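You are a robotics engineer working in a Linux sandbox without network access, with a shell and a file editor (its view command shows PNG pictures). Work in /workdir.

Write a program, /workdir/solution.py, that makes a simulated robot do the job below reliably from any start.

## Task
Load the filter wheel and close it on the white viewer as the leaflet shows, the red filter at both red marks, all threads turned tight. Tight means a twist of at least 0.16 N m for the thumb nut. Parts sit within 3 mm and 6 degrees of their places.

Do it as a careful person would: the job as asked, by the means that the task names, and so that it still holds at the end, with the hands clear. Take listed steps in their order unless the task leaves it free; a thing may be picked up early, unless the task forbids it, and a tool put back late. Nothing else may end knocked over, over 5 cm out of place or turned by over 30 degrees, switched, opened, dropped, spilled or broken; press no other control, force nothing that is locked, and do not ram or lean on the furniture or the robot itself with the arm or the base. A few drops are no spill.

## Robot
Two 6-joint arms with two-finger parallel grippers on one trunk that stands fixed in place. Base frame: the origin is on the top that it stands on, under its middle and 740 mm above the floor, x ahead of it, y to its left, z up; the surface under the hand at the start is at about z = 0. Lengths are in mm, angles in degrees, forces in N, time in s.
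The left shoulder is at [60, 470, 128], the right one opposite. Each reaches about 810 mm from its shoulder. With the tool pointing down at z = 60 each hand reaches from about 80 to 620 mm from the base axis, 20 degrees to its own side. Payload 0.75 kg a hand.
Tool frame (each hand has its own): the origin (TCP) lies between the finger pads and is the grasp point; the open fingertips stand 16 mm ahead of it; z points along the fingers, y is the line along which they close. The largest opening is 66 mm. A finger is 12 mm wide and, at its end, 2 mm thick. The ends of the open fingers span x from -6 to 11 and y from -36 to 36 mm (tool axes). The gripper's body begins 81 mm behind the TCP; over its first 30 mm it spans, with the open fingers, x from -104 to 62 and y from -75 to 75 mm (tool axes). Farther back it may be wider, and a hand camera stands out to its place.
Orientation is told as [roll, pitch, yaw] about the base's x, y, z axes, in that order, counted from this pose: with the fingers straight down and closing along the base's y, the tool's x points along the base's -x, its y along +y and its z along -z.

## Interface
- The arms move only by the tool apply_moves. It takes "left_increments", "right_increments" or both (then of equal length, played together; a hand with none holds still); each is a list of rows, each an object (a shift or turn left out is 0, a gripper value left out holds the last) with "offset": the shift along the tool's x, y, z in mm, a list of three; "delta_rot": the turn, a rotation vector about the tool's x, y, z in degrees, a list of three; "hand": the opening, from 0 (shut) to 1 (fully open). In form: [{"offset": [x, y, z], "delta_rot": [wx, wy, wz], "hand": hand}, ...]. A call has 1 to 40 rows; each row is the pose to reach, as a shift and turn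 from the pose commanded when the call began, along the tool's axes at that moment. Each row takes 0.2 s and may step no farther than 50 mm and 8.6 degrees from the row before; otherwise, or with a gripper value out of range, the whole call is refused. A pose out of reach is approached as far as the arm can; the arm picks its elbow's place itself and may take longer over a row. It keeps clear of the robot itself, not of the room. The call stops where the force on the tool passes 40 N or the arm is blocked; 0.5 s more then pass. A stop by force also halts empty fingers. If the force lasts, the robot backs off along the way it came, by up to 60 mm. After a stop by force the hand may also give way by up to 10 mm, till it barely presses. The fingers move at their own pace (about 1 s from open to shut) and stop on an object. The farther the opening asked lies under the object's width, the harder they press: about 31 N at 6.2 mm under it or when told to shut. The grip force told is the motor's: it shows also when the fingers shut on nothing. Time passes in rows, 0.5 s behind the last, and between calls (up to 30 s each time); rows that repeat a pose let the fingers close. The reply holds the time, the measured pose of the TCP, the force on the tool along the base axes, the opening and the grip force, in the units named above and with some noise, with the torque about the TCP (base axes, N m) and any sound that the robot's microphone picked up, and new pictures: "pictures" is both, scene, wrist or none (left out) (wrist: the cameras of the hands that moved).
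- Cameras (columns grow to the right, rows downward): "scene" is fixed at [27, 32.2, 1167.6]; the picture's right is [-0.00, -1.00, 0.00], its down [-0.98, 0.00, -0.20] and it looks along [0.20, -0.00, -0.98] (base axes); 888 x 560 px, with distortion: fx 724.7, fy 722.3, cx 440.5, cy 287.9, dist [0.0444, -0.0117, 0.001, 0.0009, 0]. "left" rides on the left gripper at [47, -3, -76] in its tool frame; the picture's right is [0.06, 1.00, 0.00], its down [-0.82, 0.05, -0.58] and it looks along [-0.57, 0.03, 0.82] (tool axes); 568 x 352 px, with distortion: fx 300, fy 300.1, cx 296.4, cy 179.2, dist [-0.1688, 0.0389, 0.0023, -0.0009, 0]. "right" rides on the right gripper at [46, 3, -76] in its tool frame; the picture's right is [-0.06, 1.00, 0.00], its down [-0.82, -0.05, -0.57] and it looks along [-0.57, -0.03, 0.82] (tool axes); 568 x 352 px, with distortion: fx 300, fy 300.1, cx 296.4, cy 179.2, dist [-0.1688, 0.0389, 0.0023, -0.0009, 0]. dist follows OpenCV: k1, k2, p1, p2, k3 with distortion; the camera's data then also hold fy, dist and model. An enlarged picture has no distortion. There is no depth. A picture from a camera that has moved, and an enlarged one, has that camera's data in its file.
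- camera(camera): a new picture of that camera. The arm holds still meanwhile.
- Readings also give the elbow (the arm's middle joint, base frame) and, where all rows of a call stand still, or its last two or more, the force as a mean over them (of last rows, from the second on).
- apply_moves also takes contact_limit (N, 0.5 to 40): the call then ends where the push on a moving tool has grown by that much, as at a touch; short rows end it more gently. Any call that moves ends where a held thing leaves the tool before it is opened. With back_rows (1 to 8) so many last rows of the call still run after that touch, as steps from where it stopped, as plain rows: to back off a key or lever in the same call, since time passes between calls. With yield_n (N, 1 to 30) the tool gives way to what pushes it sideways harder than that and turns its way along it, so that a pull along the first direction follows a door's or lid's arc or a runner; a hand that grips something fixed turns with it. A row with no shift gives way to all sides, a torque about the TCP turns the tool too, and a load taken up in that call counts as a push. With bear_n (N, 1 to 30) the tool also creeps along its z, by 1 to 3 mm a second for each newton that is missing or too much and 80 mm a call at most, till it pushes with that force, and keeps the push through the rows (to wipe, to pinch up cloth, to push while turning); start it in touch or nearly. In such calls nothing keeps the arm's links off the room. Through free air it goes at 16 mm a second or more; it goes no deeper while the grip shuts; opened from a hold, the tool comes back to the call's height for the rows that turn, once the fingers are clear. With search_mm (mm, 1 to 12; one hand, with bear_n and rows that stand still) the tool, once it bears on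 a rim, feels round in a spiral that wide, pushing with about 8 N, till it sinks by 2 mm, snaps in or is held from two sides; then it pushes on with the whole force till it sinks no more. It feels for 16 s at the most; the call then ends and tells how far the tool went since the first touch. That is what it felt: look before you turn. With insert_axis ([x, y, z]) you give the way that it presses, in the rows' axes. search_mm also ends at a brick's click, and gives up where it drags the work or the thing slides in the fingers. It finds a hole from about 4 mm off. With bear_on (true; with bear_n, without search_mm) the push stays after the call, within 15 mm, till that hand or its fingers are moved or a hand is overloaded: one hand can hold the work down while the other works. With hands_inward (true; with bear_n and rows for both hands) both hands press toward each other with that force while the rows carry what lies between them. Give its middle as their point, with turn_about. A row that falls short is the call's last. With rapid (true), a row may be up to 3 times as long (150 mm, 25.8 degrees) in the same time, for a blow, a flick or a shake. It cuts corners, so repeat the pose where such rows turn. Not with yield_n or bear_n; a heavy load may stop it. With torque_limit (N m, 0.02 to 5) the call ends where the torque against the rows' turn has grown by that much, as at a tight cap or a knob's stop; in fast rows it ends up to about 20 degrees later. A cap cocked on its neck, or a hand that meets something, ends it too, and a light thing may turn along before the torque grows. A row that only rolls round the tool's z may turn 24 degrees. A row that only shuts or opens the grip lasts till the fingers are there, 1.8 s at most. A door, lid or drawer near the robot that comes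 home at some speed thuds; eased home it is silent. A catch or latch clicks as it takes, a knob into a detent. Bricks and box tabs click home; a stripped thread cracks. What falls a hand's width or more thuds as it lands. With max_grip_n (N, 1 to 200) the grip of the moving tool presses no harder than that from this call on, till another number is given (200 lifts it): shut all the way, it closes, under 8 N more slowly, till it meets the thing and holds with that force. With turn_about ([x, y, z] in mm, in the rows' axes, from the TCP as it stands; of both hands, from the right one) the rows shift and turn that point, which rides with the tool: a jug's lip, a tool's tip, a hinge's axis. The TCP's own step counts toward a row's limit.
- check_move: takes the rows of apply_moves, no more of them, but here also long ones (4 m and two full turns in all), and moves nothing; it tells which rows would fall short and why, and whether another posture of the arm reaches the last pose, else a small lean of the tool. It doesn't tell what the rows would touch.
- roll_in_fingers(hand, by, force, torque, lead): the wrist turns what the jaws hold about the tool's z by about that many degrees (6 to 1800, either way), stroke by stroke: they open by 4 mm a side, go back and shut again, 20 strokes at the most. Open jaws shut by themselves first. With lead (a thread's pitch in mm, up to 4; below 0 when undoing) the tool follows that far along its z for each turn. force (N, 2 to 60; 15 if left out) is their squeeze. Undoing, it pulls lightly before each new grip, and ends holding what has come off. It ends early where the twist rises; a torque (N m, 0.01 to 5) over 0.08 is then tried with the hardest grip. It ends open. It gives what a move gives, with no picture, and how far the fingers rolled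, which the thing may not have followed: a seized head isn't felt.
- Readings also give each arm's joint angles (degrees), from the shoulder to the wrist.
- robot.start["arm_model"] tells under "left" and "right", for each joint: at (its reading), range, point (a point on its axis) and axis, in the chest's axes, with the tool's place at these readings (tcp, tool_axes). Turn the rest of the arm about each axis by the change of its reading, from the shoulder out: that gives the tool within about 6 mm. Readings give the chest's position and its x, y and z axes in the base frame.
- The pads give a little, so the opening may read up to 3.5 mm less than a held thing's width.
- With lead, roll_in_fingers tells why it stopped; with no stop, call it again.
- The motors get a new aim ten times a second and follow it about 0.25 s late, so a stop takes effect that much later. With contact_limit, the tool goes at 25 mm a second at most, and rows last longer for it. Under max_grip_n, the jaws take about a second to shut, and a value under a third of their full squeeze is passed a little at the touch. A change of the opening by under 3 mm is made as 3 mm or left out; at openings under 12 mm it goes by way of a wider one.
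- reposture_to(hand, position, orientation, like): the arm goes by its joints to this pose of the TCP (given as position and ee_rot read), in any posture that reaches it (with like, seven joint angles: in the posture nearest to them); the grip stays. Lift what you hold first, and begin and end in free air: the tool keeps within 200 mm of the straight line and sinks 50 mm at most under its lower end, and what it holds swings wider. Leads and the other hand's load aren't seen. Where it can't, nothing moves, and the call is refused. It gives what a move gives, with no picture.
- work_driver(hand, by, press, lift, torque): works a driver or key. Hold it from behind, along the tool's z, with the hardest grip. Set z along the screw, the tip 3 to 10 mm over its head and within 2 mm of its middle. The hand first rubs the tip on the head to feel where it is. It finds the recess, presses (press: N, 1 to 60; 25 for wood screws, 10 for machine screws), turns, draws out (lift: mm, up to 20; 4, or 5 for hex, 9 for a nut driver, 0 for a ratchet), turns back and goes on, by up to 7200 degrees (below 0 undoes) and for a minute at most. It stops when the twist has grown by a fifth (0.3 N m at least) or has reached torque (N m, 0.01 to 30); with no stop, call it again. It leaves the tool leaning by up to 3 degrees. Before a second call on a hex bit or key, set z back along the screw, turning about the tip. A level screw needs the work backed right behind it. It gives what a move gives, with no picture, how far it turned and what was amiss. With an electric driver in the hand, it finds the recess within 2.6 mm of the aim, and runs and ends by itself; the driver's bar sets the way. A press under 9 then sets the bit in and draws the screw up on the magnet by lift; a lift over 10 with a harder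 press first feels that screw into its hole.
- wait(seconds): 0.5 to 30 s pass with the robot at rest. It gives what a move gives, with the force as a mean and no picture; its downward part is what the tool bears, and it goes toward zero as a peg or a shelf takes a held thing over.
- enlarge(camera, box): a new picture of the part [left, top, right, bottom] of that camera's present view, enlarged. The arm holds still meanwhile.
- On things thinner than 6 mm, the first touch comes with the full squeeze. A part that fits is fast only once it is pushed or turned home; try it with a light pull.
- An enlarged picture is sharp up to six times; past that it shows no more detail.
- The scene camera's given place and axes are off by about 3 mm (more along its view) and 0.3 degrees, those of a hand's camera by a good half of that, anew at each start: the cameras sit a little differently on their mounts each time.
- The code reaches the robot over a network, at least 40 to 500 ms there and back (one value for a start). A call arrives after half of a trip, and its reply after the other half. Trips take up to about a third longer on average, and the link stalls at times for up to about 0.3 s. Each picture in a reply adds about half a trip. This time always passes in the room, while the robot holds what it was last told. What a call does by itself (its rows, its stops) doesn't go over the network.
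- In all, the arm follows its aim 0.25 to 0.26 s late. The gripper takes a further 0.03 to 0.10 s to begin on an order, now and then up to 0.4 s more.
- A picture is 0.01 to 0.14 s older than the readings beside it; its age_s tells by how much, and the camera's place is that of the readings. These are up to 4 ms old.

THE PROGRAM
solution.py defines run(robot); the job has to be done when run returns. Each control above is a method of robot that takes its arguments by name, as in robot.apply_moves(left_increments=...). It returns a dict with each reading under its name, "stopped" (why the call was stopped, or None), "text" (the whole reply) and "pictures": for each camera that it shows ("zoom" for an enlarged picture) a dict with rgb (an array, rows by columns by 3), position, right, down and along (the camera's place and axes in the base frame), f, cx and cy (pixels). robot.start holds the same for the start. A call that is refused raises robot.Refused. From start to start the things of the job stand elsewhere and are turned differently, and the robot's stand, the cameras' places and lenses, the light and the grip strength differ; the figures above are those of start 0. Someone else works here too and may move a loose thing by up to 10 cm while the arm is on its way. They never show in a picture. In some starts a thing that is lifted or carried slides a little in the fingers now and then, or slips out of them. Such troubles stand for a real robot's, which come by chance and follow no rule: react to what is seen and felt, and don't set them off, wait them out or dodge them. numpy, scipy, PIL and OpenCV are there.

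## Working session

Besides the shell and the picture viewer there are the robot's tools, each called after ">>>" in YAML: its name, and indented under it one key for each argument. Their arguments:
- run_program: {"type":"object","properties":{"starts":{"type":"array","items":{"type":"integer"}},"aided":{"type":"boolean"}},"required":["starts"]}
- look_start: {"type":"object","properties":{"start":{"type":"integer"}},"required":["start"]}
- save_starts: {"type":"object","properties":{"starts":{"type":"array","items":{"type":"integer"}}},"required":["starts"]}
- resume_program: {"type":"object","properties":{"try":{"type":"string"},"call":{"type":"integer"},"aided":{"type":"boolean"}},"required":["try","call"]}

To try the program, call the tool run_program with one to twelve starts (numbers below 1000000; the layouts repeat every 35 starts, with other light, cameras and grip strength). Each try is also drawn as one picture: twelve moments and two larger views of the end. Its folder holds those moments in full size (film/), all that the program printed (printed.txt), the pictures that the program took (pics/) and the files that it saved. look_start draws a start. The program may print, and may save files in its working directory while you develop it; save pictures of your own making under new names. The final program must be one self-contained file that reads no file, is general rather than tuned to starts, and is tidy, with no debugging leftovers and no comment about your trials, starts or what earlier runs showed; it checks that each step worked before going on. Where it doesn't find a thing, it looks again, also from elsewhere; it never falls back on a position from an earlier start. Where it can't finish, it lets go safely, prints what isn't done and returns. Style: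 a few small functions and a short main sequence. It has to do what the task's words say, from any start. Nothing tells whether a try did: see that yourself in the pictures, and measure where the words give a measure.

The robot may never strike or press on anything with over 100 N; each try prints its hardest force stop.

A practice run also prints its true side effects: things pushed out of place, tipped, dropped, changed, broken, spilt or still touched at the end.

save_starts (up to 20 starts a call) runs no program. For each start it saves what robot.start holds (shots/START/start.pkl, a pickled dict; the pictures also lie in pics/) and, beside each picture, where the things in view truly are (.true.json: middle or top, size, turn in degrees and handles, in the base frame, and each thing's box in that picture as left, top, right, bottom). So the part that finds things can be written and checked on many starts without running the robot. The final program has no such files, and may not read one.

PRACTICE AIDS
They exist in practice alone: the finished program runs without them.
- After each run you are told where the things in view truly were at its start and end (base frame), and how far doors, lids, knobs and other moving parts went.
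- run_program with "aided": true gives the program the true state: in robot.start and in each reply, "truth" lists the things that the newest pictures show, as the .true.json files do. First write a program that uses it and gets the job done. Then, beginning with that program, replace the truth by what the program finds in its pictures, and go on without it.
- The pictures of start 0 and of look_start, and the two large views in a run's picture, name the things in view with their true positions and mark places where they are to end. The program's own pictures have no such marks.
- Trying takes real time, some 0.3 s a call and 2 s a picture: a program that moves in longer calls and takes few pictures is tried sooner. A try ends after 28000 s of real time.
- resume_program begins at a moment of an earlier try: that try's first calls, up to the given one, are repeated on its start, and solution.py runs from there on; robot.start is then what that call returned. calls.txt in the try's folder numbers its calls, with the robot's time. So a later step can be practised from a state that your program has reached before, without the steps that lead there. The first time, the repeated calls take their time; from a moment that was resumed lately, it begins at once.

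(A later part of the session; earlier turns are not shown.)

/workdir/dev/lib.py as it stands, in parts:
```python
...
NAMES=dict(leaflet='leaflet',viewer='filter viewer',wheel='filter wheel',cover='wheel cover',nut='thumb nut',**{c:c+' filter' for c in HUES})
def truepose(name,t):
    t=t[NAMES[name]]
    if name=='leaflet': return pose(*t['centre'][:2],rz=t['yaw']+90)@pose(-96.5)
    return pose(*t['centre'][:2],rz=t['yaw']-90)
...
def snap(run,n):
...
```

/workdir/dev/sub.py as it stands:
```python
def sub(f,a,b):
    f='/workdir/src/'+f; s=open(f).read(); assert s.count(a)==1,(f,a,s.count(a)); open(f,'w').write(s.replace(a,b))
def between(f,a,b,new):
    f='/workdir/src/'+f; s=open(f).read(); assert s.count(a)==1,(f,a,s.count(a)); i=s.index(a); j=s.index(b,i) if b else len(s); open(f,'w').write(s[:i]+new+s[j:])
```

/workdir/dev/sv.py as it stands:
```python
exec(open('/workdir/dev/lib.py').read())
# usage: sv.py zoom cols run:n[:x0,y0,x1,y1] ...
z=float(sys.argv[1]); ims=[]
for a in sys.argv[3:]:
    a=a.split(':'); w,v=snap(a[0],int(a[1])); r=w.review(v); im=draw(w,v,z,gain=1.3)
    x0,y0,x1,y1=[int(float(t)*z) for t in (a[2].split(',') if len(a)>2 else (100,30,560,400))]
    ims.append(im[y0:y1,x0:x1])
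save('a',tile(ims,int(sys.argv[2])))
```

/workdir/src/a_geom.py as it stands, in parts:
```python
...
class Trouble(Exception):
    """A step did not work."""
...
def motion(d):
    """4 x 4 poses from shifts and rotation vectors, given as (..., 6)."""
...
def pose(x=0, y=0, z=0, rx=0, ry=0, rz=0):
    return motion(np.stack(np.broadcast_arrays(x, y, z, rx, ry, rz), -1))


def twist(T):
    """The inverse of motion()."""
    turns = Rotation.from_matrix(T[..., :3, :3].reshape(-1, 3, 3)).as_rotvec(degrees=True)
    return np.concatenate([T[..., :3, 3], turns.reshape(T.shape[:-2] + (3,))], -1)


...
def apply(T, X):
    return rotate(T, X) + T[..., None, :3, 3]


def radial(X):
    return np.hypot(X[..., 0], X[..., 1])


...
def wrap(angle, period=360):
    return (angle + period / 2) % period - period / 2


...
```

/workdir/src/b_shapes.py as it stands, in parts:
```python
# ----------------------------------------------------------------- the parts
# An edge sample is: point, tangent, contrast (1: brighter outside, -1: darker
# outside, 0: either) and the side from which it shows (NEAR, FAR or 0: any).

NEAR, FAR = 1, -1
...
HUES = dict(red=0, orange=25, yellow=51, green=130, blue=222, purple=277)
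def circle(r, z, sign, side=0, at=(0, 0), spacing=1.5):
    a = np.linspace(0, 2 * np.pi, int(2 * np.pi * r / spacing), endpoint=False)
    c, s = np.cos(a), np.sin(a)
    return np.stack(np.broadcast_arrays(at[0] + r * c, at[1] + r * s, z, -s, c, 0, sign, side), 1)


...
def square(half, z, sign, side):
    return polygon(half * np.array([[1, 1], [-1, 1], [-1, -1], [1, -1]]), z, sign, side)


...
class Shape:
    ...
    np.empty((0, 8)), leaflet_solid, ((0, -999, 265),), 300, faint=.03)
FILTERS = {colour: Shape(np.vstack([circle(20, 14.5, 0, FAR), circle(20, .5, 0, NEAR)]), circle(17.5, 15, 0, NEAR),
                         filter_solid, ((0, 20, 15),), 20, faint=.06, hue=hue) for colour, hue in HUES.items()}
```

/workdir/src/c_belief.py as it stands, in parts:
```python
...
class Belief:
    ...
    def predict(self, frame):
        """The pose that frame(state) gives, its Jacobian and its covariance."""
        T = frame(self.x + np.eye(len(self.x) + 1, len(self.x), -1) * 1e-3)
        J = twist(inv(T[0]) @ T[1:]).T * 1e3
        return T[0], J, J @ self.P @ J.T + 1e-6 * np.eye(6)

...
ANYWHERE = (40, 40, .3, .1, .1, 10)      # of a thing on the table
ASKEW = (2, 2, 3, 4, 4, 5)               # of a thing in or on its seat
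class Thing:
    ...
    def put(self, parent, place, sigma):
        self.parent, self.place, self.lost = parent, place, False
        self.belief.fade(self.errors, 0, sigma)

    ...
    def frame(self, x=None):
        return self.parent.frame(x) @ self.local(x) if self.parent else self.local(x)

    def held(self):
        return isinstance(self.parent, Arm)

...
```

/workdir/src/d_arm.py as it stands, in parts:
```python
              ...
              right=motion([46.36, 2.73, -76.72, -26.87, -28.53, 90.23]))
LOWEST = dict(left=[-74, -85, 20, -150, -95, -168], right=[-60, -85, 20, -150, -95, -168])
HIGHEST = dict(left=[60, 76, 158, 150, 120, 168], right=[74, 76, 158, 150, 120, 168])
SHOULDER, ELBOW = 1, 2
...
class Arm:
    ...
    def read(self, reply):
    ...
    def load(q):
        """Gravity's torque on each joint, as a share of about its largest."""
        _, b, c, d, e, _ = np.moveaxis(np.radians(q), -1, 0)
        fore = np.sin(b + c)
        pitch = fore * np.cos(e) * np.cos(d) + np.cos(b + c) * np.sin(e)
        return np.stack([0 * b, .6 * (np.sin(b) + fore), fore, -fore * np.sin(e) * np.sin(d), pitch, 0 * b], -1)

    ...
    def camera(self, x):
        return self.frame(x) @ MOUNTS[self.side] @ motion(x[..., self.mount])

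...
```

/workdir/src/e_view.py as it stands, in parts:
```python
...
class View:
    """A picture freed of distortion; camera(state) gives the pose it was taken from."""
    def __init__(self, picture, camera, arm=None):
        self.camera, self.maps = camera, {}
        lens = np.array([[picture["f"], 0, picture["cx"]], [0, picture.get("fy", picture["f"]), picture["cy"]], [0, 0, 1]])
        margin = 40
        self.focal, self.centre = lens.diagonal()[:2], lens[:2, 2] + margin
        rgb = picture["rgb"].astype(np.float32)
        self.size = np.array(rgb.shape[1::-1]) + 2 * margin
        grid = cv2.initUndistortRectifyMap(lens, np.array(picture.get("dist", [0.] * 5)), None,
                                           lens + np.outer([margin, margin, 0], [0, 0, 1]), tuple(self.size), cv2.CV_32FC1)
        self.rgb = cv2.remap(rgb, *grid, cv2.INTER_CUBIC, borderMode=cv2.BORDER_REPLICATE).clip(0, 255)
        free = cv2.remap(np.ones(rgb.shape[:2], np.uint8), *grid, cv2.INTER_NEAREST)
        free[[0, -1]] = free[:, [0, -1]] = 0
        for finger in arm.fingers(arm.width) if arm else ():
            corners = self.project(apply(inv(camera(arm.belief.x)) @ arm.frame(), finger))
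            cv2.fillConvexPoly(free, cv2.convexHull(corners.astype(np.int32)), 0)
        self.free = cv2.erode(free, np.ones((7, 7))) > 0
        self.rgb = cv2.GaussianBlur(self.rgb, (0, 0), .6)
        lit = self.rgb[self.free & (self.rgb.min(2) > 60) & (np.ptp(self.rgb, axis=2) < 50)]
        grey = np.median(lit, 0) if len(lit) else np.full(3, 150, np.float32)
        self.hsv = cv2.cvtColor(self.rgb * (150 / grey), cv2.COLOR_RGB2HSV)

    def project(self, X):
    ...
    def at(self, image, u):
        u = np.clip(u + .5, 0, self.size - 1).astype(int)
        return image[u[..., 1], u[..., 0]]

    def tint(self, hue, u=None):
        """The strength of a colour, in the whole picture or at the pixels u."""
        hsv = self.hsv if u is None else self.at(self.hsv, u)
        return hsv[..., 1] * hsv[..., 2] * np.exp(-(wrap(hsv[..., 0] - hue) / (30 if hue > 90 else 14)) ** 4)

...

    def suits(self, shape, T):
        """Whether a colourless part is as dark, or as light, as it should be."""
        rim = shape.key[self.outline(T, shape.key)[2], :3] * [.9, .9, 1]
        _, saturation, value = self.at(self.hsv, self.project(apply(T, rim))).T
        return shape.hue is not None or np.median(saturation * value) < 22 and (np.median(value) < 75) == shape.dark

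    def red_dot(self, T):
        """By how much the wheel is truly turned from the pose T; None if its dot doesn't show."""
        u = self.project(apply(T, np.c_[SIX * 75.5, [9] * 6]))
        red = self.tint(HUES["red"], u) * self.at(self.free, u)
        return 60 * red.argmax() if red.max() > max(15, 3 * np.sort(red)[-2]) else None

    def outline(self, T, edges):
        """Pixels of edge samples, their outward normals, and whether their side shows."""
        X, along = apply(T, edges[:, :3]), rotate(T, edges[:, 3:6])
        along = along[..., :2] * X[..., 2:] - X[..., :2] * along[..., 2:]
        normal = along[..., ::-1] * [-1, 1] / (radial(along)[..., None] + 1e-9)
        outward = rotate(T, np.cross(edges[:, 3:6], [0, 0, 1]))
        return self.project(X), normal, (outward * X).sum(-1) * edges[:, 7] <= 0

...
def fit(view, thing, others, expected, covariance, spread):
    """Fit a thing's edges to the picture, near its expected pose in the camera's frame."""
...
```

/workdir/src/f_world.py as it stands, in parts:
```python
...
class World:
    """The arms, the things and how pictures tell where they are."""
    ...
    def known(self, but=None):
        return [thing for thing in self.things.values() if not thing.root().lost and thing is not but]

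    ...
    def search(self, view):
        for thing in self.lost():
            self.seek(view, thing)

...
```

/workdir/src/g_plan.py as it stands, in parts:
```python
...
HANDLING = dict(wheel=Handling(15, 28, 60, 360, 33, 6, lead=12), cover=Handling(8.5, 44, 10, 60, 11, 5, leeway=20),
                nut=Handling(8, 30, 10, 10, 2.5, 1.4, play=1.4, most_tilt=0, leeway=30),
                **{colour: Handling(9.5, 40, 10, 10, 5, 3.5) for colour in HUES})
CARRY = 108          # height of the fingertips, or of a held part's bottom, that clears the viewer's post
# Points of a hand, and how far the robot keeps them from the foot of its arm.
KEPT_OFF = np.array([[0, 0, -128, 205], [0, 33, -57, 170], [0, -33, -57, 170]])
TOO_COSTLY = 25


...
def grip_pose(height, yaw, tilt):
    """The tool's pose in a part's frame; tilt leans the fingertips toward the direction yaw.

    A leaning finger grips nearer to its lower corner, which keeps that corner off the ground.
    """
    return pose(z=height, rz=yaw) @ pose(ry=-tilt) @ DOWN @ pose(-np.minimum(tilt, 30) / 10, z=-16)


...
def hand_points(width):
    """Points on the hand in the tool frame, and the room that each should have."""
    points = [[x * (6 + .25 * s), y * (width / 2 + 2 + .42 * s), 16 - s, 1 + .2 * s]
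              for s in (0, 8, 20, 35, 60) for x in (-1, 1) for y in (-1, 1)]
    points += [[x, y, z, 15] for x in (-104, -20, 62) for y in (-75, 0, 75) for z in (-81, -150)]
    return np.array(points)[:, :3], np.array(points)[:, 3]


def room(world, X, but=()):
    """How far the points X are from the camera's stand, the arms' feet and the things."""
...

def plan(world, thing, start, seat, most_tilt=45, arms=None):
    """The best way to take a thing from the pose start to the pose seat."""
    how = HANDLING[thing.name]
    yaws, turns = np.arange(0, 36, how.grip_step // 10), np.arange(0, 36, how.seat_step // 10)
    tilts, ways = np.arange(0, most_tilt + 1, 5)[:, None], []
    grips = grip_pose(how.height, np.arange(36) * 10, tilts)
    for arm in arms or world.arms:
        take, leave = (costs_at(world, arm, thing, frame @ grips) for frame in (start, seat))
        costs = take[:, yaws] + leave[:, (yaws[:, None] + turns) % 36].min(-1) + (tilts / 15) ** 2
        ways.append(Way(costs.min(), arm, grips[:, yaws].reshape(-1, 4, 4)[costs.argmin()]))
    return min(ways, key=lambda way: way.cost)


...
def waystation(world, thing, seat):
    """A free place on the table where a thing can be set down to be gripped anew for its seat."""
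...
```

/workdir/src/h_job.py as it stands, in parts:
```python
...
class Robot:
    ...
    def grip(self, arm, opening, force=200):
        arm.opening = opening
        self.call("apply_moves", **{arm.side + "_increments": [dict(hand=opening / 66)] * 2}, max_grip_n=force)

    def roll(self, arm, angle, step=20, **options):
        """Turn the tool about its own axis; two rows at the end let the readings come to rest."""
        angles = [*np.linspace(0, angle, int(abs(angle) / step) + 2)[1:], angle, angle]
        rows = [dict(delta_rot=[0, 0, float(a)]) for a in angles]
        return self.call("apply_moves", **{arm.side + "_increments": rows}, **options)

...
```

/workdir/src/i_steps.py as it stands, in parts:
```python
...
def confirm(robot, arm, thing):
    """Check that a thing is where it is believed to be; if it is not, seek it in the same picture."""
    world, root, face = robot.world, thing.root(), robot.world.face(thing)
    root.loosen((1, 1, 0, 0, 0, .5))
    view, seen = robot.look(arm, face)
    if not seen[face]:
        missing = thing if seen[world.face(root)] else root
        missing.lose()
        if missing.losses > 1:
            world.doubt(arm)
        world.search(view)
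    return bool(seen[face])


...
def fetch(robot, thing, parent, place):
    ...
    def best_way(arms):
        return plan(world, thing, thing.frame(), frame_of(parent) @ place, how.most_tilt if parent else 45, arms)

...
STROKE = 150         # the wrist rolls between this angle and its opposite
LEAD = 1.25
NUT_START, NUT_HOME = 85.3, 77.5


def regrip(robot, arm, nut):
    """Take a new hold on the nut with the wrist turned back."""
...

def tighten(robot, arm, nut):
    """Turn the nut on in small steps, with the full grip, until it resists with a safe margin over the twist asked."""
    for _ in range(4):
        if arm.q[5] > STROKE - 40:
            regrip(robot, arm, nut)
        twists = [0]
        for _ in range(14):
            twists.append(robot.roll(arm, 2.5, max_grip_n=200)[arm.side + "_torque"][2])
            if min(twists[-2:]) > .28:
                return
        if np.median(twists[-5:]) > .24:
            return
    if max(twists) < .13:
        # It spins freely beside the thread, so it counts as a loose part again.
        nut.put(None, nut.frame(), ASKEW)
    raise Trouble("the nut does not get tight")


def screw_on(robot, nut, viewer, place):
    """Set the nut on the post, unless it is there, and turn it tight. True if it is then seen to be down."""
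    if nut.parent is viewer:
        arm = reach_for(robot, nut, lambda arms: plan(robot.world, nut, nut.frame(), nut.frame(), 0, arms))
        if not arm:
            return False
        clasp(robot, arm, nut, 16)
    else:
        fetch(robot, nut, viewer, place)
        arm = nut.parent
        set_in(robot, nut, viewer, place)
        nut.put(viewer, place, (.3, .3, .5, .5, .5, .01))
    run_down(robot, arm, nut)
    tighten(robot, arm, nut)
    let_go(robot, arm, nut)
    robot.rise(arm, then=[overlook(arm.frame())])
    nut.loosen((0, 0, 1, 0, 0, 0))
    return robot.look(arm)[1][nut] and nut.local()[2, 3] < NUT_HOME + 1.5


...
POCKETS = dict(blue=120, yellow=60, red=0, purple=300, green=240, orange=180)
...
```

```bash
cd /workdir; for s in 67 72; do echo "== $s"; n=$(grep -n -m1 "sight False\|approach False" runs/026_start$s/log.txt | cut -d: -f1); tail -n +$((n-6)) runs/026_start$s/log.txt | grep -v " mv " | grep -vE "> (sight|approach)|settle" | sed -E 's/ +/ /g' | cut -c1-175 | head -32; done
```

```text
== 67
237 c198 < sight True
239 c200 v76 gre 0.00/0/w0.00/b3 [ 0. 0. 0. -0. -0. -0.] | gre 0.08/3/w0.08/b11 [ 7.2 1.8 0.1 -0. 0. -0. ] | vie 1.00/0/w0.05/b2 [ 0.3 0.1 0.4 -0. 0. 0. ]
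239 c200 v76 found green [ 196.9 -178.3 0. ] 1
241 c201 < approach False
244 c203 v77 gre 0.06/0/w0.06/b2 [ 0.9 0.1 0.1 0. -0. -0.2] | gre 0.07/1/w0.07/b6 [ 4. -0.9 0. -0. -0. -0.1] | cov 0.87/2/w0.22/b2 | whe 0.90/1/w0.30/b1 | blu 0.89/2/w0.60/b0
244 c203 DOUBT right
244 c203 v77 found green [ 245.2 -151.3 -0. ] -6
244 c203 < sight False
247 c205 v78 gre 0.73/2/w0.74/b3 [-0.2 -2.3 1.7 -0.4 -0.1 2.9] | gre 0.82/1/w0.85/b7 [-0.1 -2.3 1.2 -0.1 0.1 -7.4] | whe 0.47/19/w0.23/b10 [20.8 13.4 5.4 0.3 -2.9 -0.3] | whe 
247 c205 < sight True
250 c207 v79 gre 0.45/1/w0.45/b4 [-0.7 -1.4 -0.4 0. -0.1 0.7] | gre 0.47/0/w0.46/b11 [-1.1 -1.7 0.4 0.1 -0. -1.3] | whe 0.88/12/w0.14/b9 [11.7 4. 4.6 0.3 -0.8 0.1] | cov 0.96/
250 c207 DOUBT right
250 c207 v79 found green [ 237.4 -163.7 -0. ] -11
252 c208 < approach False
254 c210 v80 gre 0.96/3/w0.93/b3 [-0. 3.3 1.2 0.8 0. 0.5] | cov 0.89/4/w0.51/b15 | whe 0.90/4/w0.45/b8 | blu 0.97/4/w0.49/b0 | pur 0.95/1/w0.62/b1
254 c210 < sight True
256 c212 v81 gre 0.91/0/w0.90/b3 [-0.3 0.5 0. -0.1 0.1 -1.1] | cov 0.88/0/w0.09/b2 [-0. 0.3 0.2 0. -0.1 0. ] | whe 0.75/3/w0.18/b1 [ 0. 0.3 -0.8 -0.3 0.3 -0. ] | whe 0.71/1/w0
257 c214 v82 gre 0.89/0/w0.90/b3 [ 0.2 0.2 0. -0. 0. -0.1] | cov 0.96/0/w0.05/b1 [0.1 0.2 0. 0. 0. 0. ] | whe 0.74/1/w0.07/b1 [ 0. 0. 0.3 -0.1 0.1 -0. ] | whe 0.63/1/w0.06/b6 
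258 c215 < approach True
258 c215 > pick_up right green
258 c215 > clasp right green
260 c216 width 38.8 q [ 59.8 22. 106.7 0.4 48.5 8.5]
261 c218 v83 gre 0.91/0/w0.72/b5 [-0.1 0.1 0.4 0.1 0.2 -0. ] | whe 0.71/1/w0.12/b1 [ 0.1 0.2 -0.1 -0. 0.2 -0. ] | whe 0.73/0/w0.12/b6 [ 0.7 -0. -0.1 -0. 0.1 -1.2] | cov 0.89/4
263 c219 > carry green wheel
264 c221 v84 whe 0.95/2/w0.25/b3 [ 0.7 -0.1 1.6 0.3 -0.2 0.2] | gre 0.82/0/w0.66/b1 [-0. 0. 0.1 -0.1 0.2 0. ] | pur 0.93/1/w0.50/b1 | red 0.82/0/w0.54/b0 | vie 0.92/2/w0.30/b1
264 c221 < sight True
266 c222 > line_up green wheel
266 c223 v85 gre 0.78/1/w0.62/b1 [ 0.1 -0. 0.3 0.3 -0.4 0. ] | gre 0.72/0/w0.57/b8 [ 0.1 -0.5 1. -0.6 -0.8 -0. ] | whe 0.96/7/w0.30/b2 [-1.2 0.2 -0.6 0.2 -0.1 0. ] | pur 1.00/
268 c225 v86 gre 0.78/0/w0.62/b1 [ 0.1 -0.1 0.2 -0.1 -0.2 0. ] | gre 0.78/0/w0.62/b8 [-0. -0.5 0.7 -0.9 -0.2 -0. ] | whe 0.94/6/w0.30/b1 [-0.3 0.4 0.6 0.2 -0.1 0. ] | pur 1.00
270 c227 < [ 0.4 0.2 5. -0.3 0.3 0. ] over 9.9
270 c227 > lower green wheel
270 c229 v87 gre 0.96/0/w0.50/b1 [-0. 0.1 0. 0.2 -0.1 0. ] | whe 0.96/2/w0.26/b3 [-0.1 -0.6 0.3 0.2 -0. -0.8] | pur 1.00/0/w0.36/b1 | red 0.97/1/w0.64/b1 | vie 0.92/2/w0.17/b1
== 72
218 c160 < sight True
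220 c162 v68 pur 0.04/0/w0.04/b4 [-0. -0.4 -0.2 0. 0. -0. ] | pur 0.04/0/w0.04/b11 [-0.9 -0.7 -0. -0. -0. -0. ] | gre 0.97/2/w0.97/b2 [ 0.1 1.3 -0.9 -0.4 0.2 0.1]
220 c162 v68 found purple [ 148.9 -173.5 0. ] -6
222 c163 < approach False
225 c165 v69 pur 0.05/1/w0.05/b2 [-0.4 1.1 0.2 0.1 0. 0.7] | pur 0.05/0/w0.05/b6 [-0.2 1.3 0. 0. 0. 0.1] | gre 0.71/1/w0.60/b2 [ 1.1 0.3 0.3 0. -0.2 0. ] | gre 0.70/0/w0.60/b6
225 c165 DOUBT right
225 c165 < sight False
234 c167 v70 whe 1.00/0/w0.66/b5 | lea 1.00/0/w1.00/b3 | gre 0.96/0/w0.96/b2 | nut 1.00/0/w0.81/b2 | vie 0.57/0/w0.37/b0
234 c167 v70 found purple [ 142.5 -134.3 -0. ] -3
245 c170 v71 pur 0.65/1/w0.65/b21 [-9.2 11.6 2.3 1.4 1.3 1.7] | pur 0.61/1/w0.57/b22 [-10. 10.6 2.9 1. 1.2 -5.1] | whe 0.89/5/w0.07/b40 | gre 0.76/4/w0.75/b24 [-10.5 14.5 -5.3
245 c170 DOUBT right
245 c170 < sight False
254 c172 v72 whe 1.00/0/w0.68/b5 | lea 1.00/0/w1.00/b3 | gre 0.96/0/w0.96/b2 | nut 1.00/0/w0.78/b2 | vie 0.60/0/w0.39/b0
254 c172 v72 found purple [ 142.3 -133.2 -0. ] -5
265 c175 v73 pur 0.64/3/w0.64/b21 [-13.9 11.5 -2.5 0.7 1.1 0.1] | pur 0.68/1/w0.67/b22 [-10. 10. 1.6 0.8 1.9 1.4] | whe 0.85/5/w0.08/b38 | gre 0.80/3/w0.80/b24 [-10.2 12.6 -4.
265 c175 DOUBT right
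265 c175 < sight False
274 c177 v74 whe 1.00/0/w0.68/b5 | lea 1.00/0/w1.00/b3 | gre 0.96/0/w0.96/b2 | nut 1.00/0/w0.78/b2 | vie 0.57/0/w0.37/b0
274 c177 v74 found purple [ 142.5 -131.7 -0. ] -9
285 c180 v75 pur 0.78/2/w0.77/b21 [-13.3 7.6 0.1 0.7 0.4 7.2] | pur 0.75/2/w0.77/b21 [-13.1 7.5 0.4 0.5 0.7 -5.8] | whe 0.83/3/w0.05/b11 | gre 0.85/2/w0.84/b4 [-0.9 -0.2 -3.8 
285 c180 < sight True
288 c182 v76 pur 0.62/14/w0.62/b6 [ 6.7 -3.5 -0. -0.2 1.4 5.5] | pur 0.64/3/w0.64/b13 [ 7.3 -3.5 0.5 0.1 0.2 1.5] | gre 0.83/12/w0.27/b7 [ 4.7 -2. -2.4 0.3 1.5 -0. ]
288 c182 DOUBT right
288 c182 v76 found purple [ 141.9 -133. -0. ] -14
290 c183 < approach False
292 c185 v77 pur 0.69/1/w0.70/b4 [-1.3 2.9 0.7 0.4 0.5 -0.8] | pur 0.73/1/w0.72/b7 [-1.4 2.9 0.4 0.2 0.1 -0.2] | whe 0.89/0/w0.04/b28 [-3.1 6.8 -0.6 0.1 -0.1 -0.8] | gre 0.86/
292 c185 < sight True
294 c187 v78 pur 0.78/0/w0.77/b4 [ 0.7 -0.1 0. -0. 0. 0.3] | pur 0.78/0/w0.77/b11 [ 0.8 -0.2 0.1 -0. -0.1 0.2] | gre 0.91/1/w0.45/b3 [ 0.5 -0.1 0.5 0.1 -0.2 0.3]
296 c189 v79 pur 0.89/0/w0.89/b3 [ 0.2 -0.2 0. 0.1 -0. 0.1] | gre 0.90/1/w0.57/b2 [ 0. -0.4 0.1 -0. 0. 0. ]
296 c189 < approach True
296 c189 > pick_up right purple
296 c189 > clasp right purple
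```

```bash
cd /workdir; python3 dev/sv.py 0.9 3 026_start67:76:40,40,610,392 026_start67:77:40,40,610,392 026_start67:79:40,40,610,392 026_start72:68:40,40,610,392 026_start72:69:40,40,610,392 026_start72:76:40,40,610,392
```

```text
(no output)
```

View /workdir/tmp/a.png

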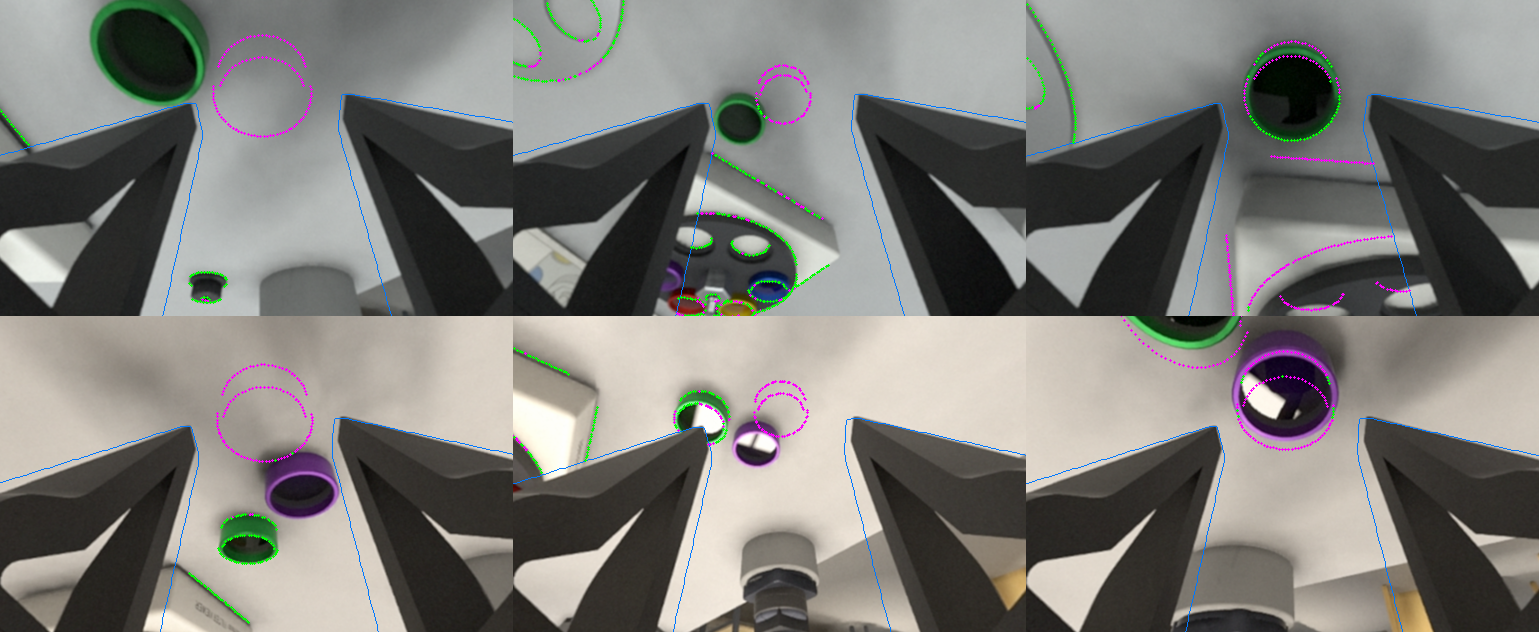

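```bash
cd /workdir; python3 dev/sv.py 3 4 026_start72:71:270,70,400,200 026_start72:77:270,70,400,200 026_start72:78:260,60,400,200 026_start69:63:270,70,400,200 026_start69:64:260,60,400,200 026_start67:78:270,70,400,200 026_start67:79:260,60,400,200 026_start67:81:260,60,400,200
```

```text
(no output)
```

View /workdir/tmp/a.png

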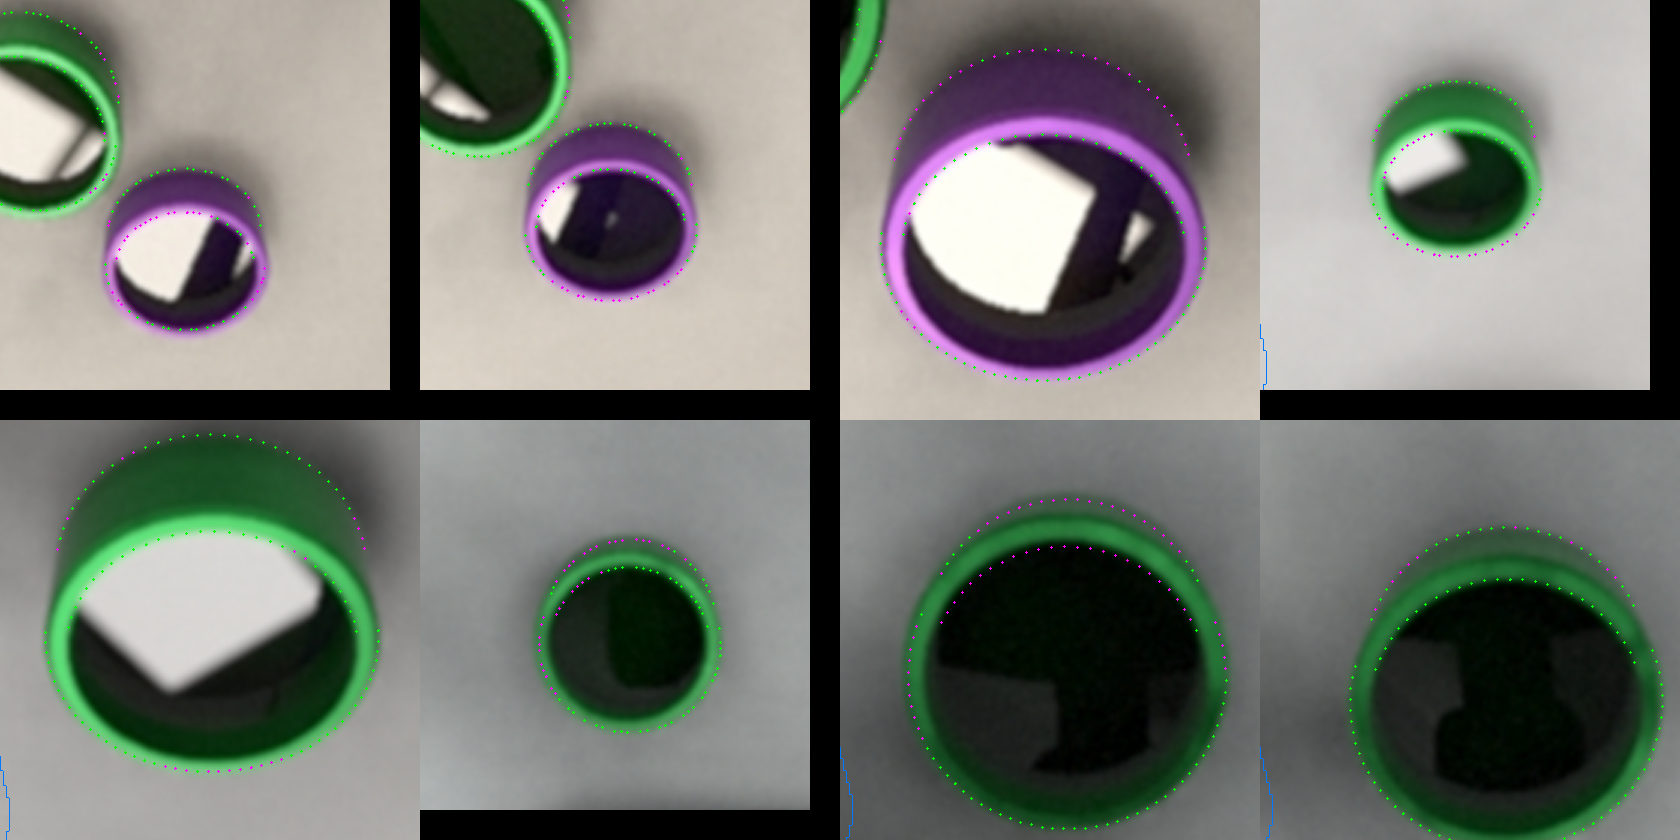

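```bash
cd /workdir; cat > dev/an32.py <<'EOF'
exec(open('/workdir/dev/lib.py').read())
import re,random,copy
random.seed(1)
cases=[]
for d in sorted(glob.glob('runs/02[46]_*')):
    ctx=None
    for l in open(d+'/log.txt'):
        m=re.search(r'> install (\w+)',l)
        if m: ctx=m[1]
        m=re.search(r' v(\d+) (\w\w\w) (\d\.\d+)/',l)
        if m and ctx in HUES and float(m[3])>.4 and ctx[:3]==m[2]: cases.append((d[5:],int(m[1]),ctx))
random.shuffle(cases); cases=cases[:int(sys.argv[1])]
old_trace=View.trace
def new_trace(self, shape, edges, T, reach):
    u, normal, _ = self.outline(T, edges)
    steps = np.arange(-reach - 2, reach + 2.1, .5)
    lines = u[:, None] + steps[:, None] * normal[:, None]
    sideways = normal[:, None, ::-1] * [1, -1]
    level = np.mean([cv2.remap(self.rgb, (lines + k * sideways).astype(np.float32), None, cv2.INTER_LINEAR) for k in (-1, 0, 1)], 0)
    slope = 2 * gaussian_filter1d(level, 1, axis=1, order=1)
    if shape.hue is None: signed=slope.mean(2)
    else:
        if ('t',shape.hue) not in self.maps: self.maps['t',shape.hue]=self.tint(shape.hue).astype(np.float32)
        t=np.mean([cv2.remap(self.maps['t',shape.hue], (lines + k * sideways).astype(np.float32), None, cv2.INTER_LINEAR) for k in (-1, 0, 1)], 0)
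        signed=2*gaussian_filter1d(t, 1, axis=1, order=1)
    slope = np.where(edges[:, 6:7], signed * edges[:, 6:7], np.sqrt((slope ** 2).mean(2)))
    peaks = (slope >= np.roll(slope, 1, 1)) & (slope > np.roll(slope, -1, 1)) & (abs(steps) <= reach)
    peaks &= slope > shape.faint * (level.mean(2) + 25) / 2
    if shape.hue is not None: peaks &= self.tint(shape.hue, lines) > np.where(edges[:,6:7],5,10)
    i, j = np.arange(len(u)), (peaks * slope * np.exp(-(steps / reach) ** 2)).argmax(1)
    a, b, c = slope[i, j - 1], slope[i, j], slope[i, j + 1]
    shift = steps[j] + .25 * (a - c) / np.minimum(a - 2 * b + c, -1e-6)
    return u + shift[:, None] * normal, normal, peaks[i, j]
View.trace=new_trace
V=dict(A=[circle(20,14.5,0,FAR),circle(20,.5,0,NEAR),circle(17.5,15,0,NEAR)],
       B=[circle(20,14.5,0,FAR),circle(20,.5,0,NEAR),circle(17.5,15,0)],
       T=[circle(20,14.5,-1,FAR),circle(20,.5,-1,NEAR),circle(17.5,15,0,NEAR)],
       U=[circle(20,14.5,-1,FAR),circle(20,.5,-1,NEAR),circle(17.5,15,0)],
       W=[circle(20,14.5,-1,FAR),circle(20,.5,-1,NEAR),circle(17.5,15,1)])
res={k:[] for k in V}; rng=np.random.default_rng(0)
for run,n,name in cases:
    w,v=snap(run,n); t=w.things[name]
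    if t.lost: continue
    kind='held' if t.held() else 'seat' if t.parent else 'table'
    T,_,C=w.belief.predict(lambda x: inv(v.camera(x))@t.frame(x))
    if kind=='table': kind+='N' if norm(T[:3,3])<140 else 'F'
    eye=inv(v.camera(w.belief.x)); others=[(eye@o.frame(),o.shape) for o in w.known(but=t)]
    big=np.diag(np.square([8,8,3,2,2,2] if kind=='tableF' else [3,3,2,4,4,2])); d=rng.normal(size=6)*np.sqrt(big.diagonal())*.8
    ref=None
    for k,E in V.items():
        t.edges=np.vstack(E); r=fit(v,t,others,T,C,C)
        if r is None: break
        if ref is None: ref=r.pose
        r2=fit(v,t,others,ref@motion(d),C+big,C+big)
        res[k].append((kind,name,r.share,r.surprise,twist(inv(ref)@r.pose),r2.share if r2 else 0,twist(inv(r.pose)@r2.pose) if r2 else np.full(6,9),run,n))
pickle.dump(res,open('tmp/an32.pkl','wb'))
for kind in ('tableF','tableN','held','seat'):
    print(kind)
    for k,R in res.items():
        R=[r for r in R if r[0]==kind]; s=np.array([r[2] for r in R]); d=np.array([r[4] for r in R]); s2=np.array([r[5] for r in R]); e=np.array([r[6] for r in R])
        print(' ',k,len(R),'share p5/p20/med',np.percentile(s,[5,20,50]),'surprise %.1f'%np.mean([r[3] for r in R]),'dz %.2f'%np.median(d[:,2]),'dxy %.2f'%np.median(radial(d)),'| loose: ok %.3f'%np.mean((s2>.65)),'err p50/p90',np.percentile(norm(e[:,:3],axis=1),[50,90]),'rot',np.percentile(radial(e[:,3:]),[50,90]))
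EOF
time python3 dev/an32.py 500
```

```text
tableF
  A 79 share p5/p20/med [0.72 0.83 0.95] surprise 1.3 dz 0.00 dxy 0.00 | loose: ok 1.000 err p50/p90 [1.   4.43] rot [1.05 2.04]
  B 79 share p5/p20/med [0.77 0.83 0.92] surprise 1.4 dz -0.00 dxy 0.07 | loose: ok 1.000 err p50/p90 [0.86 2.62] rot [0.86 1.55]
  T 79 share p5/p20/med [0.87 0.89 0.95] surprise 1.5 dz -0.04 dxy 0.22 | loose: ok 1.000 err p50/p90 [0.82 2.69] rot [0.66 1.18]
  U 79 share p5/p20/med [0.84 0.91 0.95] surprise 1.6 dz -0.09 dxy 0.23 | loose: ok 1.000 err p50/p90 [1.03 2.61] rot [0.67 1.27]
  W 79 share p5/p20/med [0.76 0.79 0.87] surprise 1.6 dz -0.07 dxy 0.27 | loose: ok 1.000 err p50/p90 [0.9  2.74] rot [0.81 1.59]
tableN
  A 118 share p5/p20/med [0.84 0.91 0.96] surprise 1.4 dz 0.00 dxy 0.00 | loose: ok 1.000 err p50/p90 [0.13 0.39] rot [0.28 0.65]
  B 118 share p5/p20/med [0.84 0.9  0.96] surprise 1.5 dz 0.14 dxy 0.05 | loose: ok 1.000 err p50/p90 [0.12 0.34] rot [0.26 0.52]
  T 118 share p5/p20/med [0.93 0.95 0.98] surprise 1.3 dz -0.05 dxy 0.10 | loose: ok 1.000 err p50/p90 [0.14 0.52] rot [0.25 0.43]
  U 118 share p5/p20/med [0.88 0.94 0.97] surprise 1.4 dz 0.07 dxy 0.08 | loose: ok 1.000 err p50/p90 [0.11 0.32] rot [0.23 0.41]
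  W 118 share p5/p20/med [0.94 0.96 0.99] surprise 1.5 dz -0.03 dxy 0.08 | loose: ok 1.000 err p50/p90 [0.17 0.38] rot [0.35 0.74]
held
  A 260 share p5/p20/med [0.68 0.83 0.93] surprise 0.6 dz 0.00 dxy 0.00 | loose: ok 0.973 err p50/p90 [0.12 0.68] rot [0.15 0.77]
  B 260 share p5/p20/med [0.65 0.8  0.9 ] surprise 0.8 dz 0.09 dxy 0.05 | loose: ok 0.862 err p50/p90 [0.21 2.33] rot [0.21 2.57]
  T 260 share p5/p20/med [0.86 0.93 0.98] surprise 0.7 dz -0.01 dxy 0.07 | loose: ok 1.000 err p50/p90 [0.17 0.64] rot [0.16 0.6 ]
  U 260 share p5/p20/med [0.73 0.85 0.95] surprise 0.8 dz 0.08 dxy 0.07 | loose: ok 0.942 err p50/p90 [0.21 2.36] rot [0.21 1.78]
  W 260 share p5/p20/med [0.78 0.9  0.97] surprise 0.8 dz 0.01 dxy 0.08 | loose: ok 1.000 err p50/p90 [0.15 0.48] rot [0.17 0.56]
seat
  A 43 share p5/p20/med [0.74 0.87 0.92] surprise 1.0 dz 0.00 dxy 0.00 | loose: ok 0.977 err p50/p90 [1.01 2.41] rot [0.72 1.41]
  B 43 share p5/p20/med [0.7  0.82 0.91] surprise 1.4 dz -0.20 dxy 0.16 | loose: ok 0.884 err p50/p90 [1.13 2.86] rot [0.91 4.97]
  T 43 share p5/p20/med [0.79 0.91 0.97] surprise 1.1 dz 0.07 dxy 0.16 | loose: ok 1.000 err p50/p90 [0.68 1.45] rot [0.46 0.92]
  U 43 share p5/p20/med [0.75 0.85 0.95] surprise 1.4 dz -0.13 dxy 0.24 | loose: ok 0.953 err p50/p90 [0.74 2.36] rot [0.53 4.81]
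  W 43 share p5/p20/med [0.79 0.82 0.95] surprise 1.2 dz -0.17 dxy 0.26 | loose: ok 0.977 err p50/p90 [0.95 1.83] rot [0.59 1.05]
real	4m4.365s
user	4m5.471s
sys	0m1.011s
```

```bash
cd /workdir; cat dev/sub.py; cat dev/t4.py; cat > tmp/e1.py <<'EOF'
exec(open('dev/sub.py').read())
sub('b_shapes.py','''FILTERS = {colour: Shape(np.vstack([circle(20, 14.5, 0, FAR), circle(20, .5, 0, NEAR)]), circle(17.5, 15, 0, NEAR),''',
'''FILTERS = {colour: Shape(np.vstack([circle(20, 14.5, -1, FAR), circle(20, .5, -1, NEAR)]), circle(17.5, 15, 0, NEAR),''')
sub('b_shapes.py','''# An edge sample is: point, tangent, contrast (1: brighter outside, -1: darker
# outside, 0: either) and the side from which it shows (NEAR, FAR or 0: any).''',
'''# An edge sample is: point, tangent, contrast (1: brighter, or more coloured, outside;
# -1: inside; 0: either) and the side from which it shows (NEAR, FAR or 0: any).''')
between('e_view.py','    def tint(self','    def suits(','''    def tint(self, hue):
        """The strength of a colour at each pixel; without a hue, the brightness."""
        if hue is None:
            return self.brightness
        if hue not in self.maps:
            near = np.exp(-(wrap(self.hsv[..., 0] - hue) / (30 if hue > 90 else 14)) ** 4)
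            self.maps[hue] = self.hsv[..., 1] * self.hsv[..., 2] * near
        return self.maps[hue]

    def slopes(self, shape):
        """The direction in which brightness, or the shape's colour, grows at each pixel."""
        key = shape.hue, shape.faint
        if key not in self.maps:
            level = cv2.GaussianBlur(np.log(self.tint(shape.hue) + 25), (0, 0), 1.1)
            slope = np.stack(np.gradient(level)[::-1], -1)
            self.maps[key] = slope * (self.free / (radial(slope) + shape.faint / 2))[..., None]
        return self.maps[key]

''')
sub('e_view.py','''        self.hsv = cv2.cvtColor(self.rgb * (150 / grey), cv2.COLOR_RGB2HSV)
''','''        self.hsv, self.brightness = cv2.cvtColor(self.rgb * (150 / grey), cv2.COLOR_RGB2HSV), self.rgb.mean(2)
''')
sub('e_view.py','''red = self.tint(HUES["red"], u) * self.at(self.free, u)''','''red = self.at(self.tint(HUES["red"]) * self.free, u)''')
between('e_view.py','        lines = u[:, None] + steps','        i, j = np.arange(len(u))','''        lines = [u[:, None] + steps[:, None] * normal[:, None] + normal[:, None, ::-1] * [k, -k] for k in (-1, 0, 1)]
        rgb, level = (np.mean([cv2.remap(image, line, None, cv2.INTER_LINEAR) for line in np.float32(lines)], 0)
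                      for image in (self.rgb, self.tint(shape.hue)))
        change, rise = (2 * gaussian_filter1d(profile, 1, axis=1, order=1) for profile in (rgb, level))
        slope = np.where(edges[:, 6:7], rise * edges[:, 6:7], np.sqrt((change ** 2).mean(2)))
        peaks = (slope >= np.roll(slope, 1, 1)) & (slope > np.roll(slope, -1, 1)) & (abs(steps) <= reach)
        peaks &= (slope > shape.faint * (rgb.mean(2) + 25) / 2) & (level > 6)
''')
sub('d_arm.py','left=[-74,','left=[-75.5,'); sub('d_arm.py','right=[74,','right=[75.5,')
sub('g_plan.py','pose(-np.minimum(tilt, 30) / 10, z=-16)','pose(-np.interp(tilt, (0, 30, 45), (0, 3, 7)), z=-16)')
sub('g_plan.py','''    points += [[x, y, z, 15] for x in (-104, -20, 62) for y in (-75, 0, 75) for z in (-81, -150)]
''','''    points += [[x, y * side, z, 12] for x, y, z in BODY for side in (-1, 1)]
''')
sub('g_plan.py','''# Points of a hand, and how far''','''# Corners of a hand's body in the tool frame: of the fingers' rail, the camera, the block opposite and the wrist.
BODY = [(22, 78, -57), (-22, 78, -57), (22, 45, -57), (62, 16, -62), (62, 16, -90), (-85, 23, -81), (-104, 23, -110),
        (35, 35, -120), (-35, 35, -120), (35, 35, -180), (-35, 35, -180)]
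# Points of a hand, and how far''')
sub('g_plan.py','def plan(world, thing, start, seat, most_tilt=45, arms=None):','def plan(world, thing, start, seat, most_tilt=STEEPEST, arms=None):')
sub('g_plan.py','TOO_COSTLY = 25\n','STEEPEST = 50        # tilt of a hand, which keeps its camera off the table\nTOO_COSTLY = 25\n')
sub('i_steps.py','how.most_tilt if parent else 45, arms)','how.most_tilt if parent else STEEPEST, arms)')
sub('i_steps.py','''        if missing.losses > 1:
''','''        if missing.losses > (3 if any(seen.values()) else 1):
''')
between('i_steps.py','def tighten(','def screw_on(','''def tighten(robot, arm, nut):
    """Turn the nut on in small steps, with the full grip, until it resists with a safe margin over the twist asked."""
    twists = [0, 0, 0]
    for attempt in range(5):
        if attempt or arm.q[5] > STROKE - 40:
            regrip(robot, arm, nut)
        width = arm.width
        for _ in range(14):
            twists.append(robot.roll(arm, 2.5, max_grip_n=200)[arm.side + "_torque"][2])
            if np.mean(sorted(twists)[-3:]) > TIGHT:
                return
            if arm.width < width - 1.2:
                break
    if max(twists) < TIGHT / 2:
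        # It spins freely beside the thread, so it counts as a loose part again.
        nut.put(None, nut.frame(), ASKEW)
    raise Trouble("the nut does not get tight")


''')
sub('i_steps.py','NUT_START, NUT_HOME = 85.3, 77.5\n','NUT_START, NUT_HOME = 85.3, 77.5\nTIGHT = .16 + .05 + .055     # N m: the twist asked, the wrist\'s own friction and a margin\n')
EOF
python3 tmp/e1.py; ./build.sh; ls dev/t*.py; head -30 dev/t3.py
```

```text
def sub(f,a,b):
    f='/workdir/src/'+f; s=open(f).read(); assert s.count(a)==1,(f,a,s.count(a)); open(f,'w').write(s.replace(a,b))
def between(f,a,b,new):
    f='/workdir/src/'+f; s=open(f).read(); assert s.count(a)==1,(f,a,s.count(a)); i=s.index(a); j=s.index(b,i) if b else len(s); open(f,'w').write(s[:i]+new+s[j:])
exec(open('/workdir/dev/lib.py').read())
sys.path.insert(0,'dev'); import common
ANG=dict(red=0,yellow=60,blue=120,orange=180,green=240,purple=300)
tl=lambda w: f"{w.arm.side[0]}{np.degrees(np.arccos(np.clip(-w.grip[2,2],-1,1))):.0f}:{w.cost:.0f}"
for s in range(35):
    d,t=common.load(s); w=World(d); out=[]; t0=time.time()
    for n,th in w.things.items():
        if NAMES[n] in t: th.put(None,truepose(n,t),ANYWHERE)
    T=w.things
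    for n in 'wheel blue yellow red purple green orange cover nut'.split():
        th=T[n]; seat=pose(z=42) if n=='wheel' else pose(z=60) if n=='cover' else pose(z=88) if n=='nut' else pose(z=45,rz=ANG[n])@pose(52)
        S=T['viewer'].frame()@seat
        if th.place is None: out.append(n[:3]+'?')
        else:
            way=plan(w,th,th.frame(),S,HANDLING[n].most_tilt); o=f"{n[:3]} {tl(way)}"
            if way.cost>TOO_COSTLY:
                t0=time.time(); p=waystation(w,th,S); o+=f" [{p[0,3]:.0f},{p[1,3]:.0f} {tl(plan(w,th,th.frame(),p))} {tl(plan(w,th,p,S,HANDLING[n].most_tilt))} {time.time()-t0:.0f}s]"
            if way.cost>12: out.append(o)
        th.put(T['viewer'],seat,ANYWHERE)
    if out: print(s,'|'.join(out))
1462 solution.py
dev/t1.py
dev/t2.py
dev/t3.py
dev/t4.py
dev/t5.py
dev/t6.py
dev/t7.py
exec(open('/workdir/dev/lib.py').read())
# share/score of true and false candidates in every survey picture
res={}
for s in map(int,sys.argv[1:]):
    L=pickle.load(open(f'runs/009_start{s}/log.pkl','rb')); w=World(L['start']); A={a.side:a for a in w.arms}
    r,z=L['survey'][0]; seq=[(None,r,p) for p in [r['pictures']['scene']]+z]+[(sd,r,r['pictures'][sd]) for r,_ in L['survey'] for sd in A]+[(sd,r,r['pictures'][sd]) for sd,_,r in L['cal'][::4]]
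    for sd,r,p in seq:
        for a in w.arms: a.read(r)
        v=w.hand_view(A[sd],p) if sd else w.scene_view(p)
        for n,t in w.things.items():
            for place in w.candidates(v,t.shape):
                t.put(None,place,ANYWHERE); size=2+t.shape.radius/25
                f=w.match(v,t,(size,size,99,99,99,4))
                if f is None or f.surprise>25: continue
                T=v.camera(w.belief.x)@f.pose; d=twist(inv(truepose(n,L['truth']))@T)
                ok=radial(d)<45 and (n!='viewer' or abs(d[5])<15)
                res.setdefault((n if n not in HUES else 'filter',bool(ok)),[]).append((f.share,f.score,f.count/len(t.edges),sd is not None,s,*T[:2,3]))
            t.place=None
pickle.dump(res,open(f'tmp/t3_{sys.argv[1]}.pkl','wb'))
```

```bash
cd /workdir; cat > dev/t8.py <<'EOF'
exec(open('/workdir/dev/lib.py').read())
sys.path.insert(0,'dev'); import common
ANG=POCKETS; rng=np.random.default_rng(int(sys.argv[1]))
tl=lambda w: f"{w.arm.side[0]}{np.degrees(np.arccos(np.clip(-w.grip[2,2],-1,1))):.0f}:{w.cost:.0f}"
bad=tot=0; t00=time.time()
while time.time()-t00<float(sys.argv[2]):
    s=rng.integers(35); d,t=common.load(s); w=World(d); out=[]
    for n,th in w.things.items():
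        if NAMES[n] in t: th.put(None,truepose(n,t),ANYWHERE)
    T=w.things; order='wheel blue yellow red purple green orange cover nut'.split()
    m=T['viewer'] if rng.random()<.4 else T[rng.choice(order)]
    if m.lost: continue
    for _ in range(50):
        a=rng.random()*6.283; P=pose(*(rng.uniform(40,100)*np.array([np.cos(a),np.sin(a)])))@m.frame()
        rim=square(88,2,0,0)[::10,:3] if m.name=='viewer' else circle(m.shape.radius,2,0,spacing=10)[:,:3]
        X=apply(P,rim)
        if room(w,X,but=[m]).min()>12 and X[:,0].min()>-40: m.put(None,P,ANYWHERE); break
    tot+=1; fail=False
    for n in order:
        th=T[n]; seat=pose(z=42) if n=='wheel' else pose(z=60) if n=='cover' else pose(z=88) if n=='nut' else pose(z=45,rz=ANG[n])@pose(52)
        S=T['viewer'].frame()@seat
        if not th.lost:
            way=plan(w,th,th.frame(),S,HANDLING[n].most_tilt); o=f"{n[:3]} {th.frame()[:2,3].round()} {tl(way)}"
            if way.cost>TOO_COSTLY:
                p=waystation(w,th,S); a,b=plan(w,th,th.frame(),p),plan(w,th,p,S,HANDLING[n].most_tilt)
                if a.cost>100 or b.cost>TOO_COSTLY: out.append(o+f" [{p[0,3]:.0f},{p[1,3]:.0f} {tl(a)} {tl(b)}]"); fail=True; break
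        th.put(T['viewer'],seat,ANYWHERE)
    if fail: bad+=1; print(s,'moved',m.name,m.frame()[:2,3].round(),'|'.join(out),flush=True)
print(bad,'of',tot)
EOF
(python3 dev/t8.py 1 500 > tmp/t8a.txt &) ; python3 dev/t4.py; sleep 330; cat tmp/t8a.txt
```

```text
0 yel l30:25 [420,180 l30:22 l10:2 12s]
1 gre r30:12
2 nut l0:inf [120,-300 l0:inf r0:4 12s]
3 red r20:12
4 yel l0:inf [360,240 l40:16 l0:2 12s]|red r30:12|nut l0:42 [420,360 l5:2 l0:0 12s]
5 yel l20:13|red r30:27 [420,-360 r35:25 r0:1 9s]|pur l0:inf [420,-360 r40:17 r5:2 10s]
6 nut l0:inf [420,-240 r20:3 r0:1 13s]
7 red r20:12
8 yel l0:inf [120,-120 l0:inf r20:6 11s]|red r20:17|nut l0:inf [420,-240 r30:8 r0:1 12s]
11 blu l20:13
12 yel l20:12|red r30:19
15 yel l30:24|nut l0:inf [420,300 l15:4 l0:4 13s]
16 yel l20:15
18 blu l30:21
20 nut l0:inf [420,300 l15:4 l0:1 13s]
21 nut l0:inf [180,-120 l20:6 r0:3 14s]
22 yel l30:52 [420,180 l35:38 l10:3 14s]
24 nut l0:inf [240,60 l5:1 r0:5 13s]
25 pur r0:13
26 pur r20:12
27 nut l0:248 [360,240 l20:4 l0:0 12s]
30 nut l0:inf [180,-120 l20:8 r0:4 14s]
31 yel l0:inf [420,300 l35:12 l0:1 10s]
32 nut l0:inf [420,-240 r30:10 r0:1 14s]
33 yel l30:16|nut l0:inf [240,0 l5:2 r0:7 14s]
34 nut l0:inf [180,-120 l20:6 r0:3 11s]
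Still running in the background as job /tmp/bash_jobs.1000/03c239553476 (pid 8434).
```

```bash
cd /workdir; cat tmp/t8a.txt
```

```text
4 moved red [   8. -343.] red [   8. -343.] r30:11152 [420,-360 r50:562 r5:2]
7 moved viewer [398.  -9.] nut [468. 188.] l0:inf [300,180 l5:1 l0:inf]
2 of 75
```

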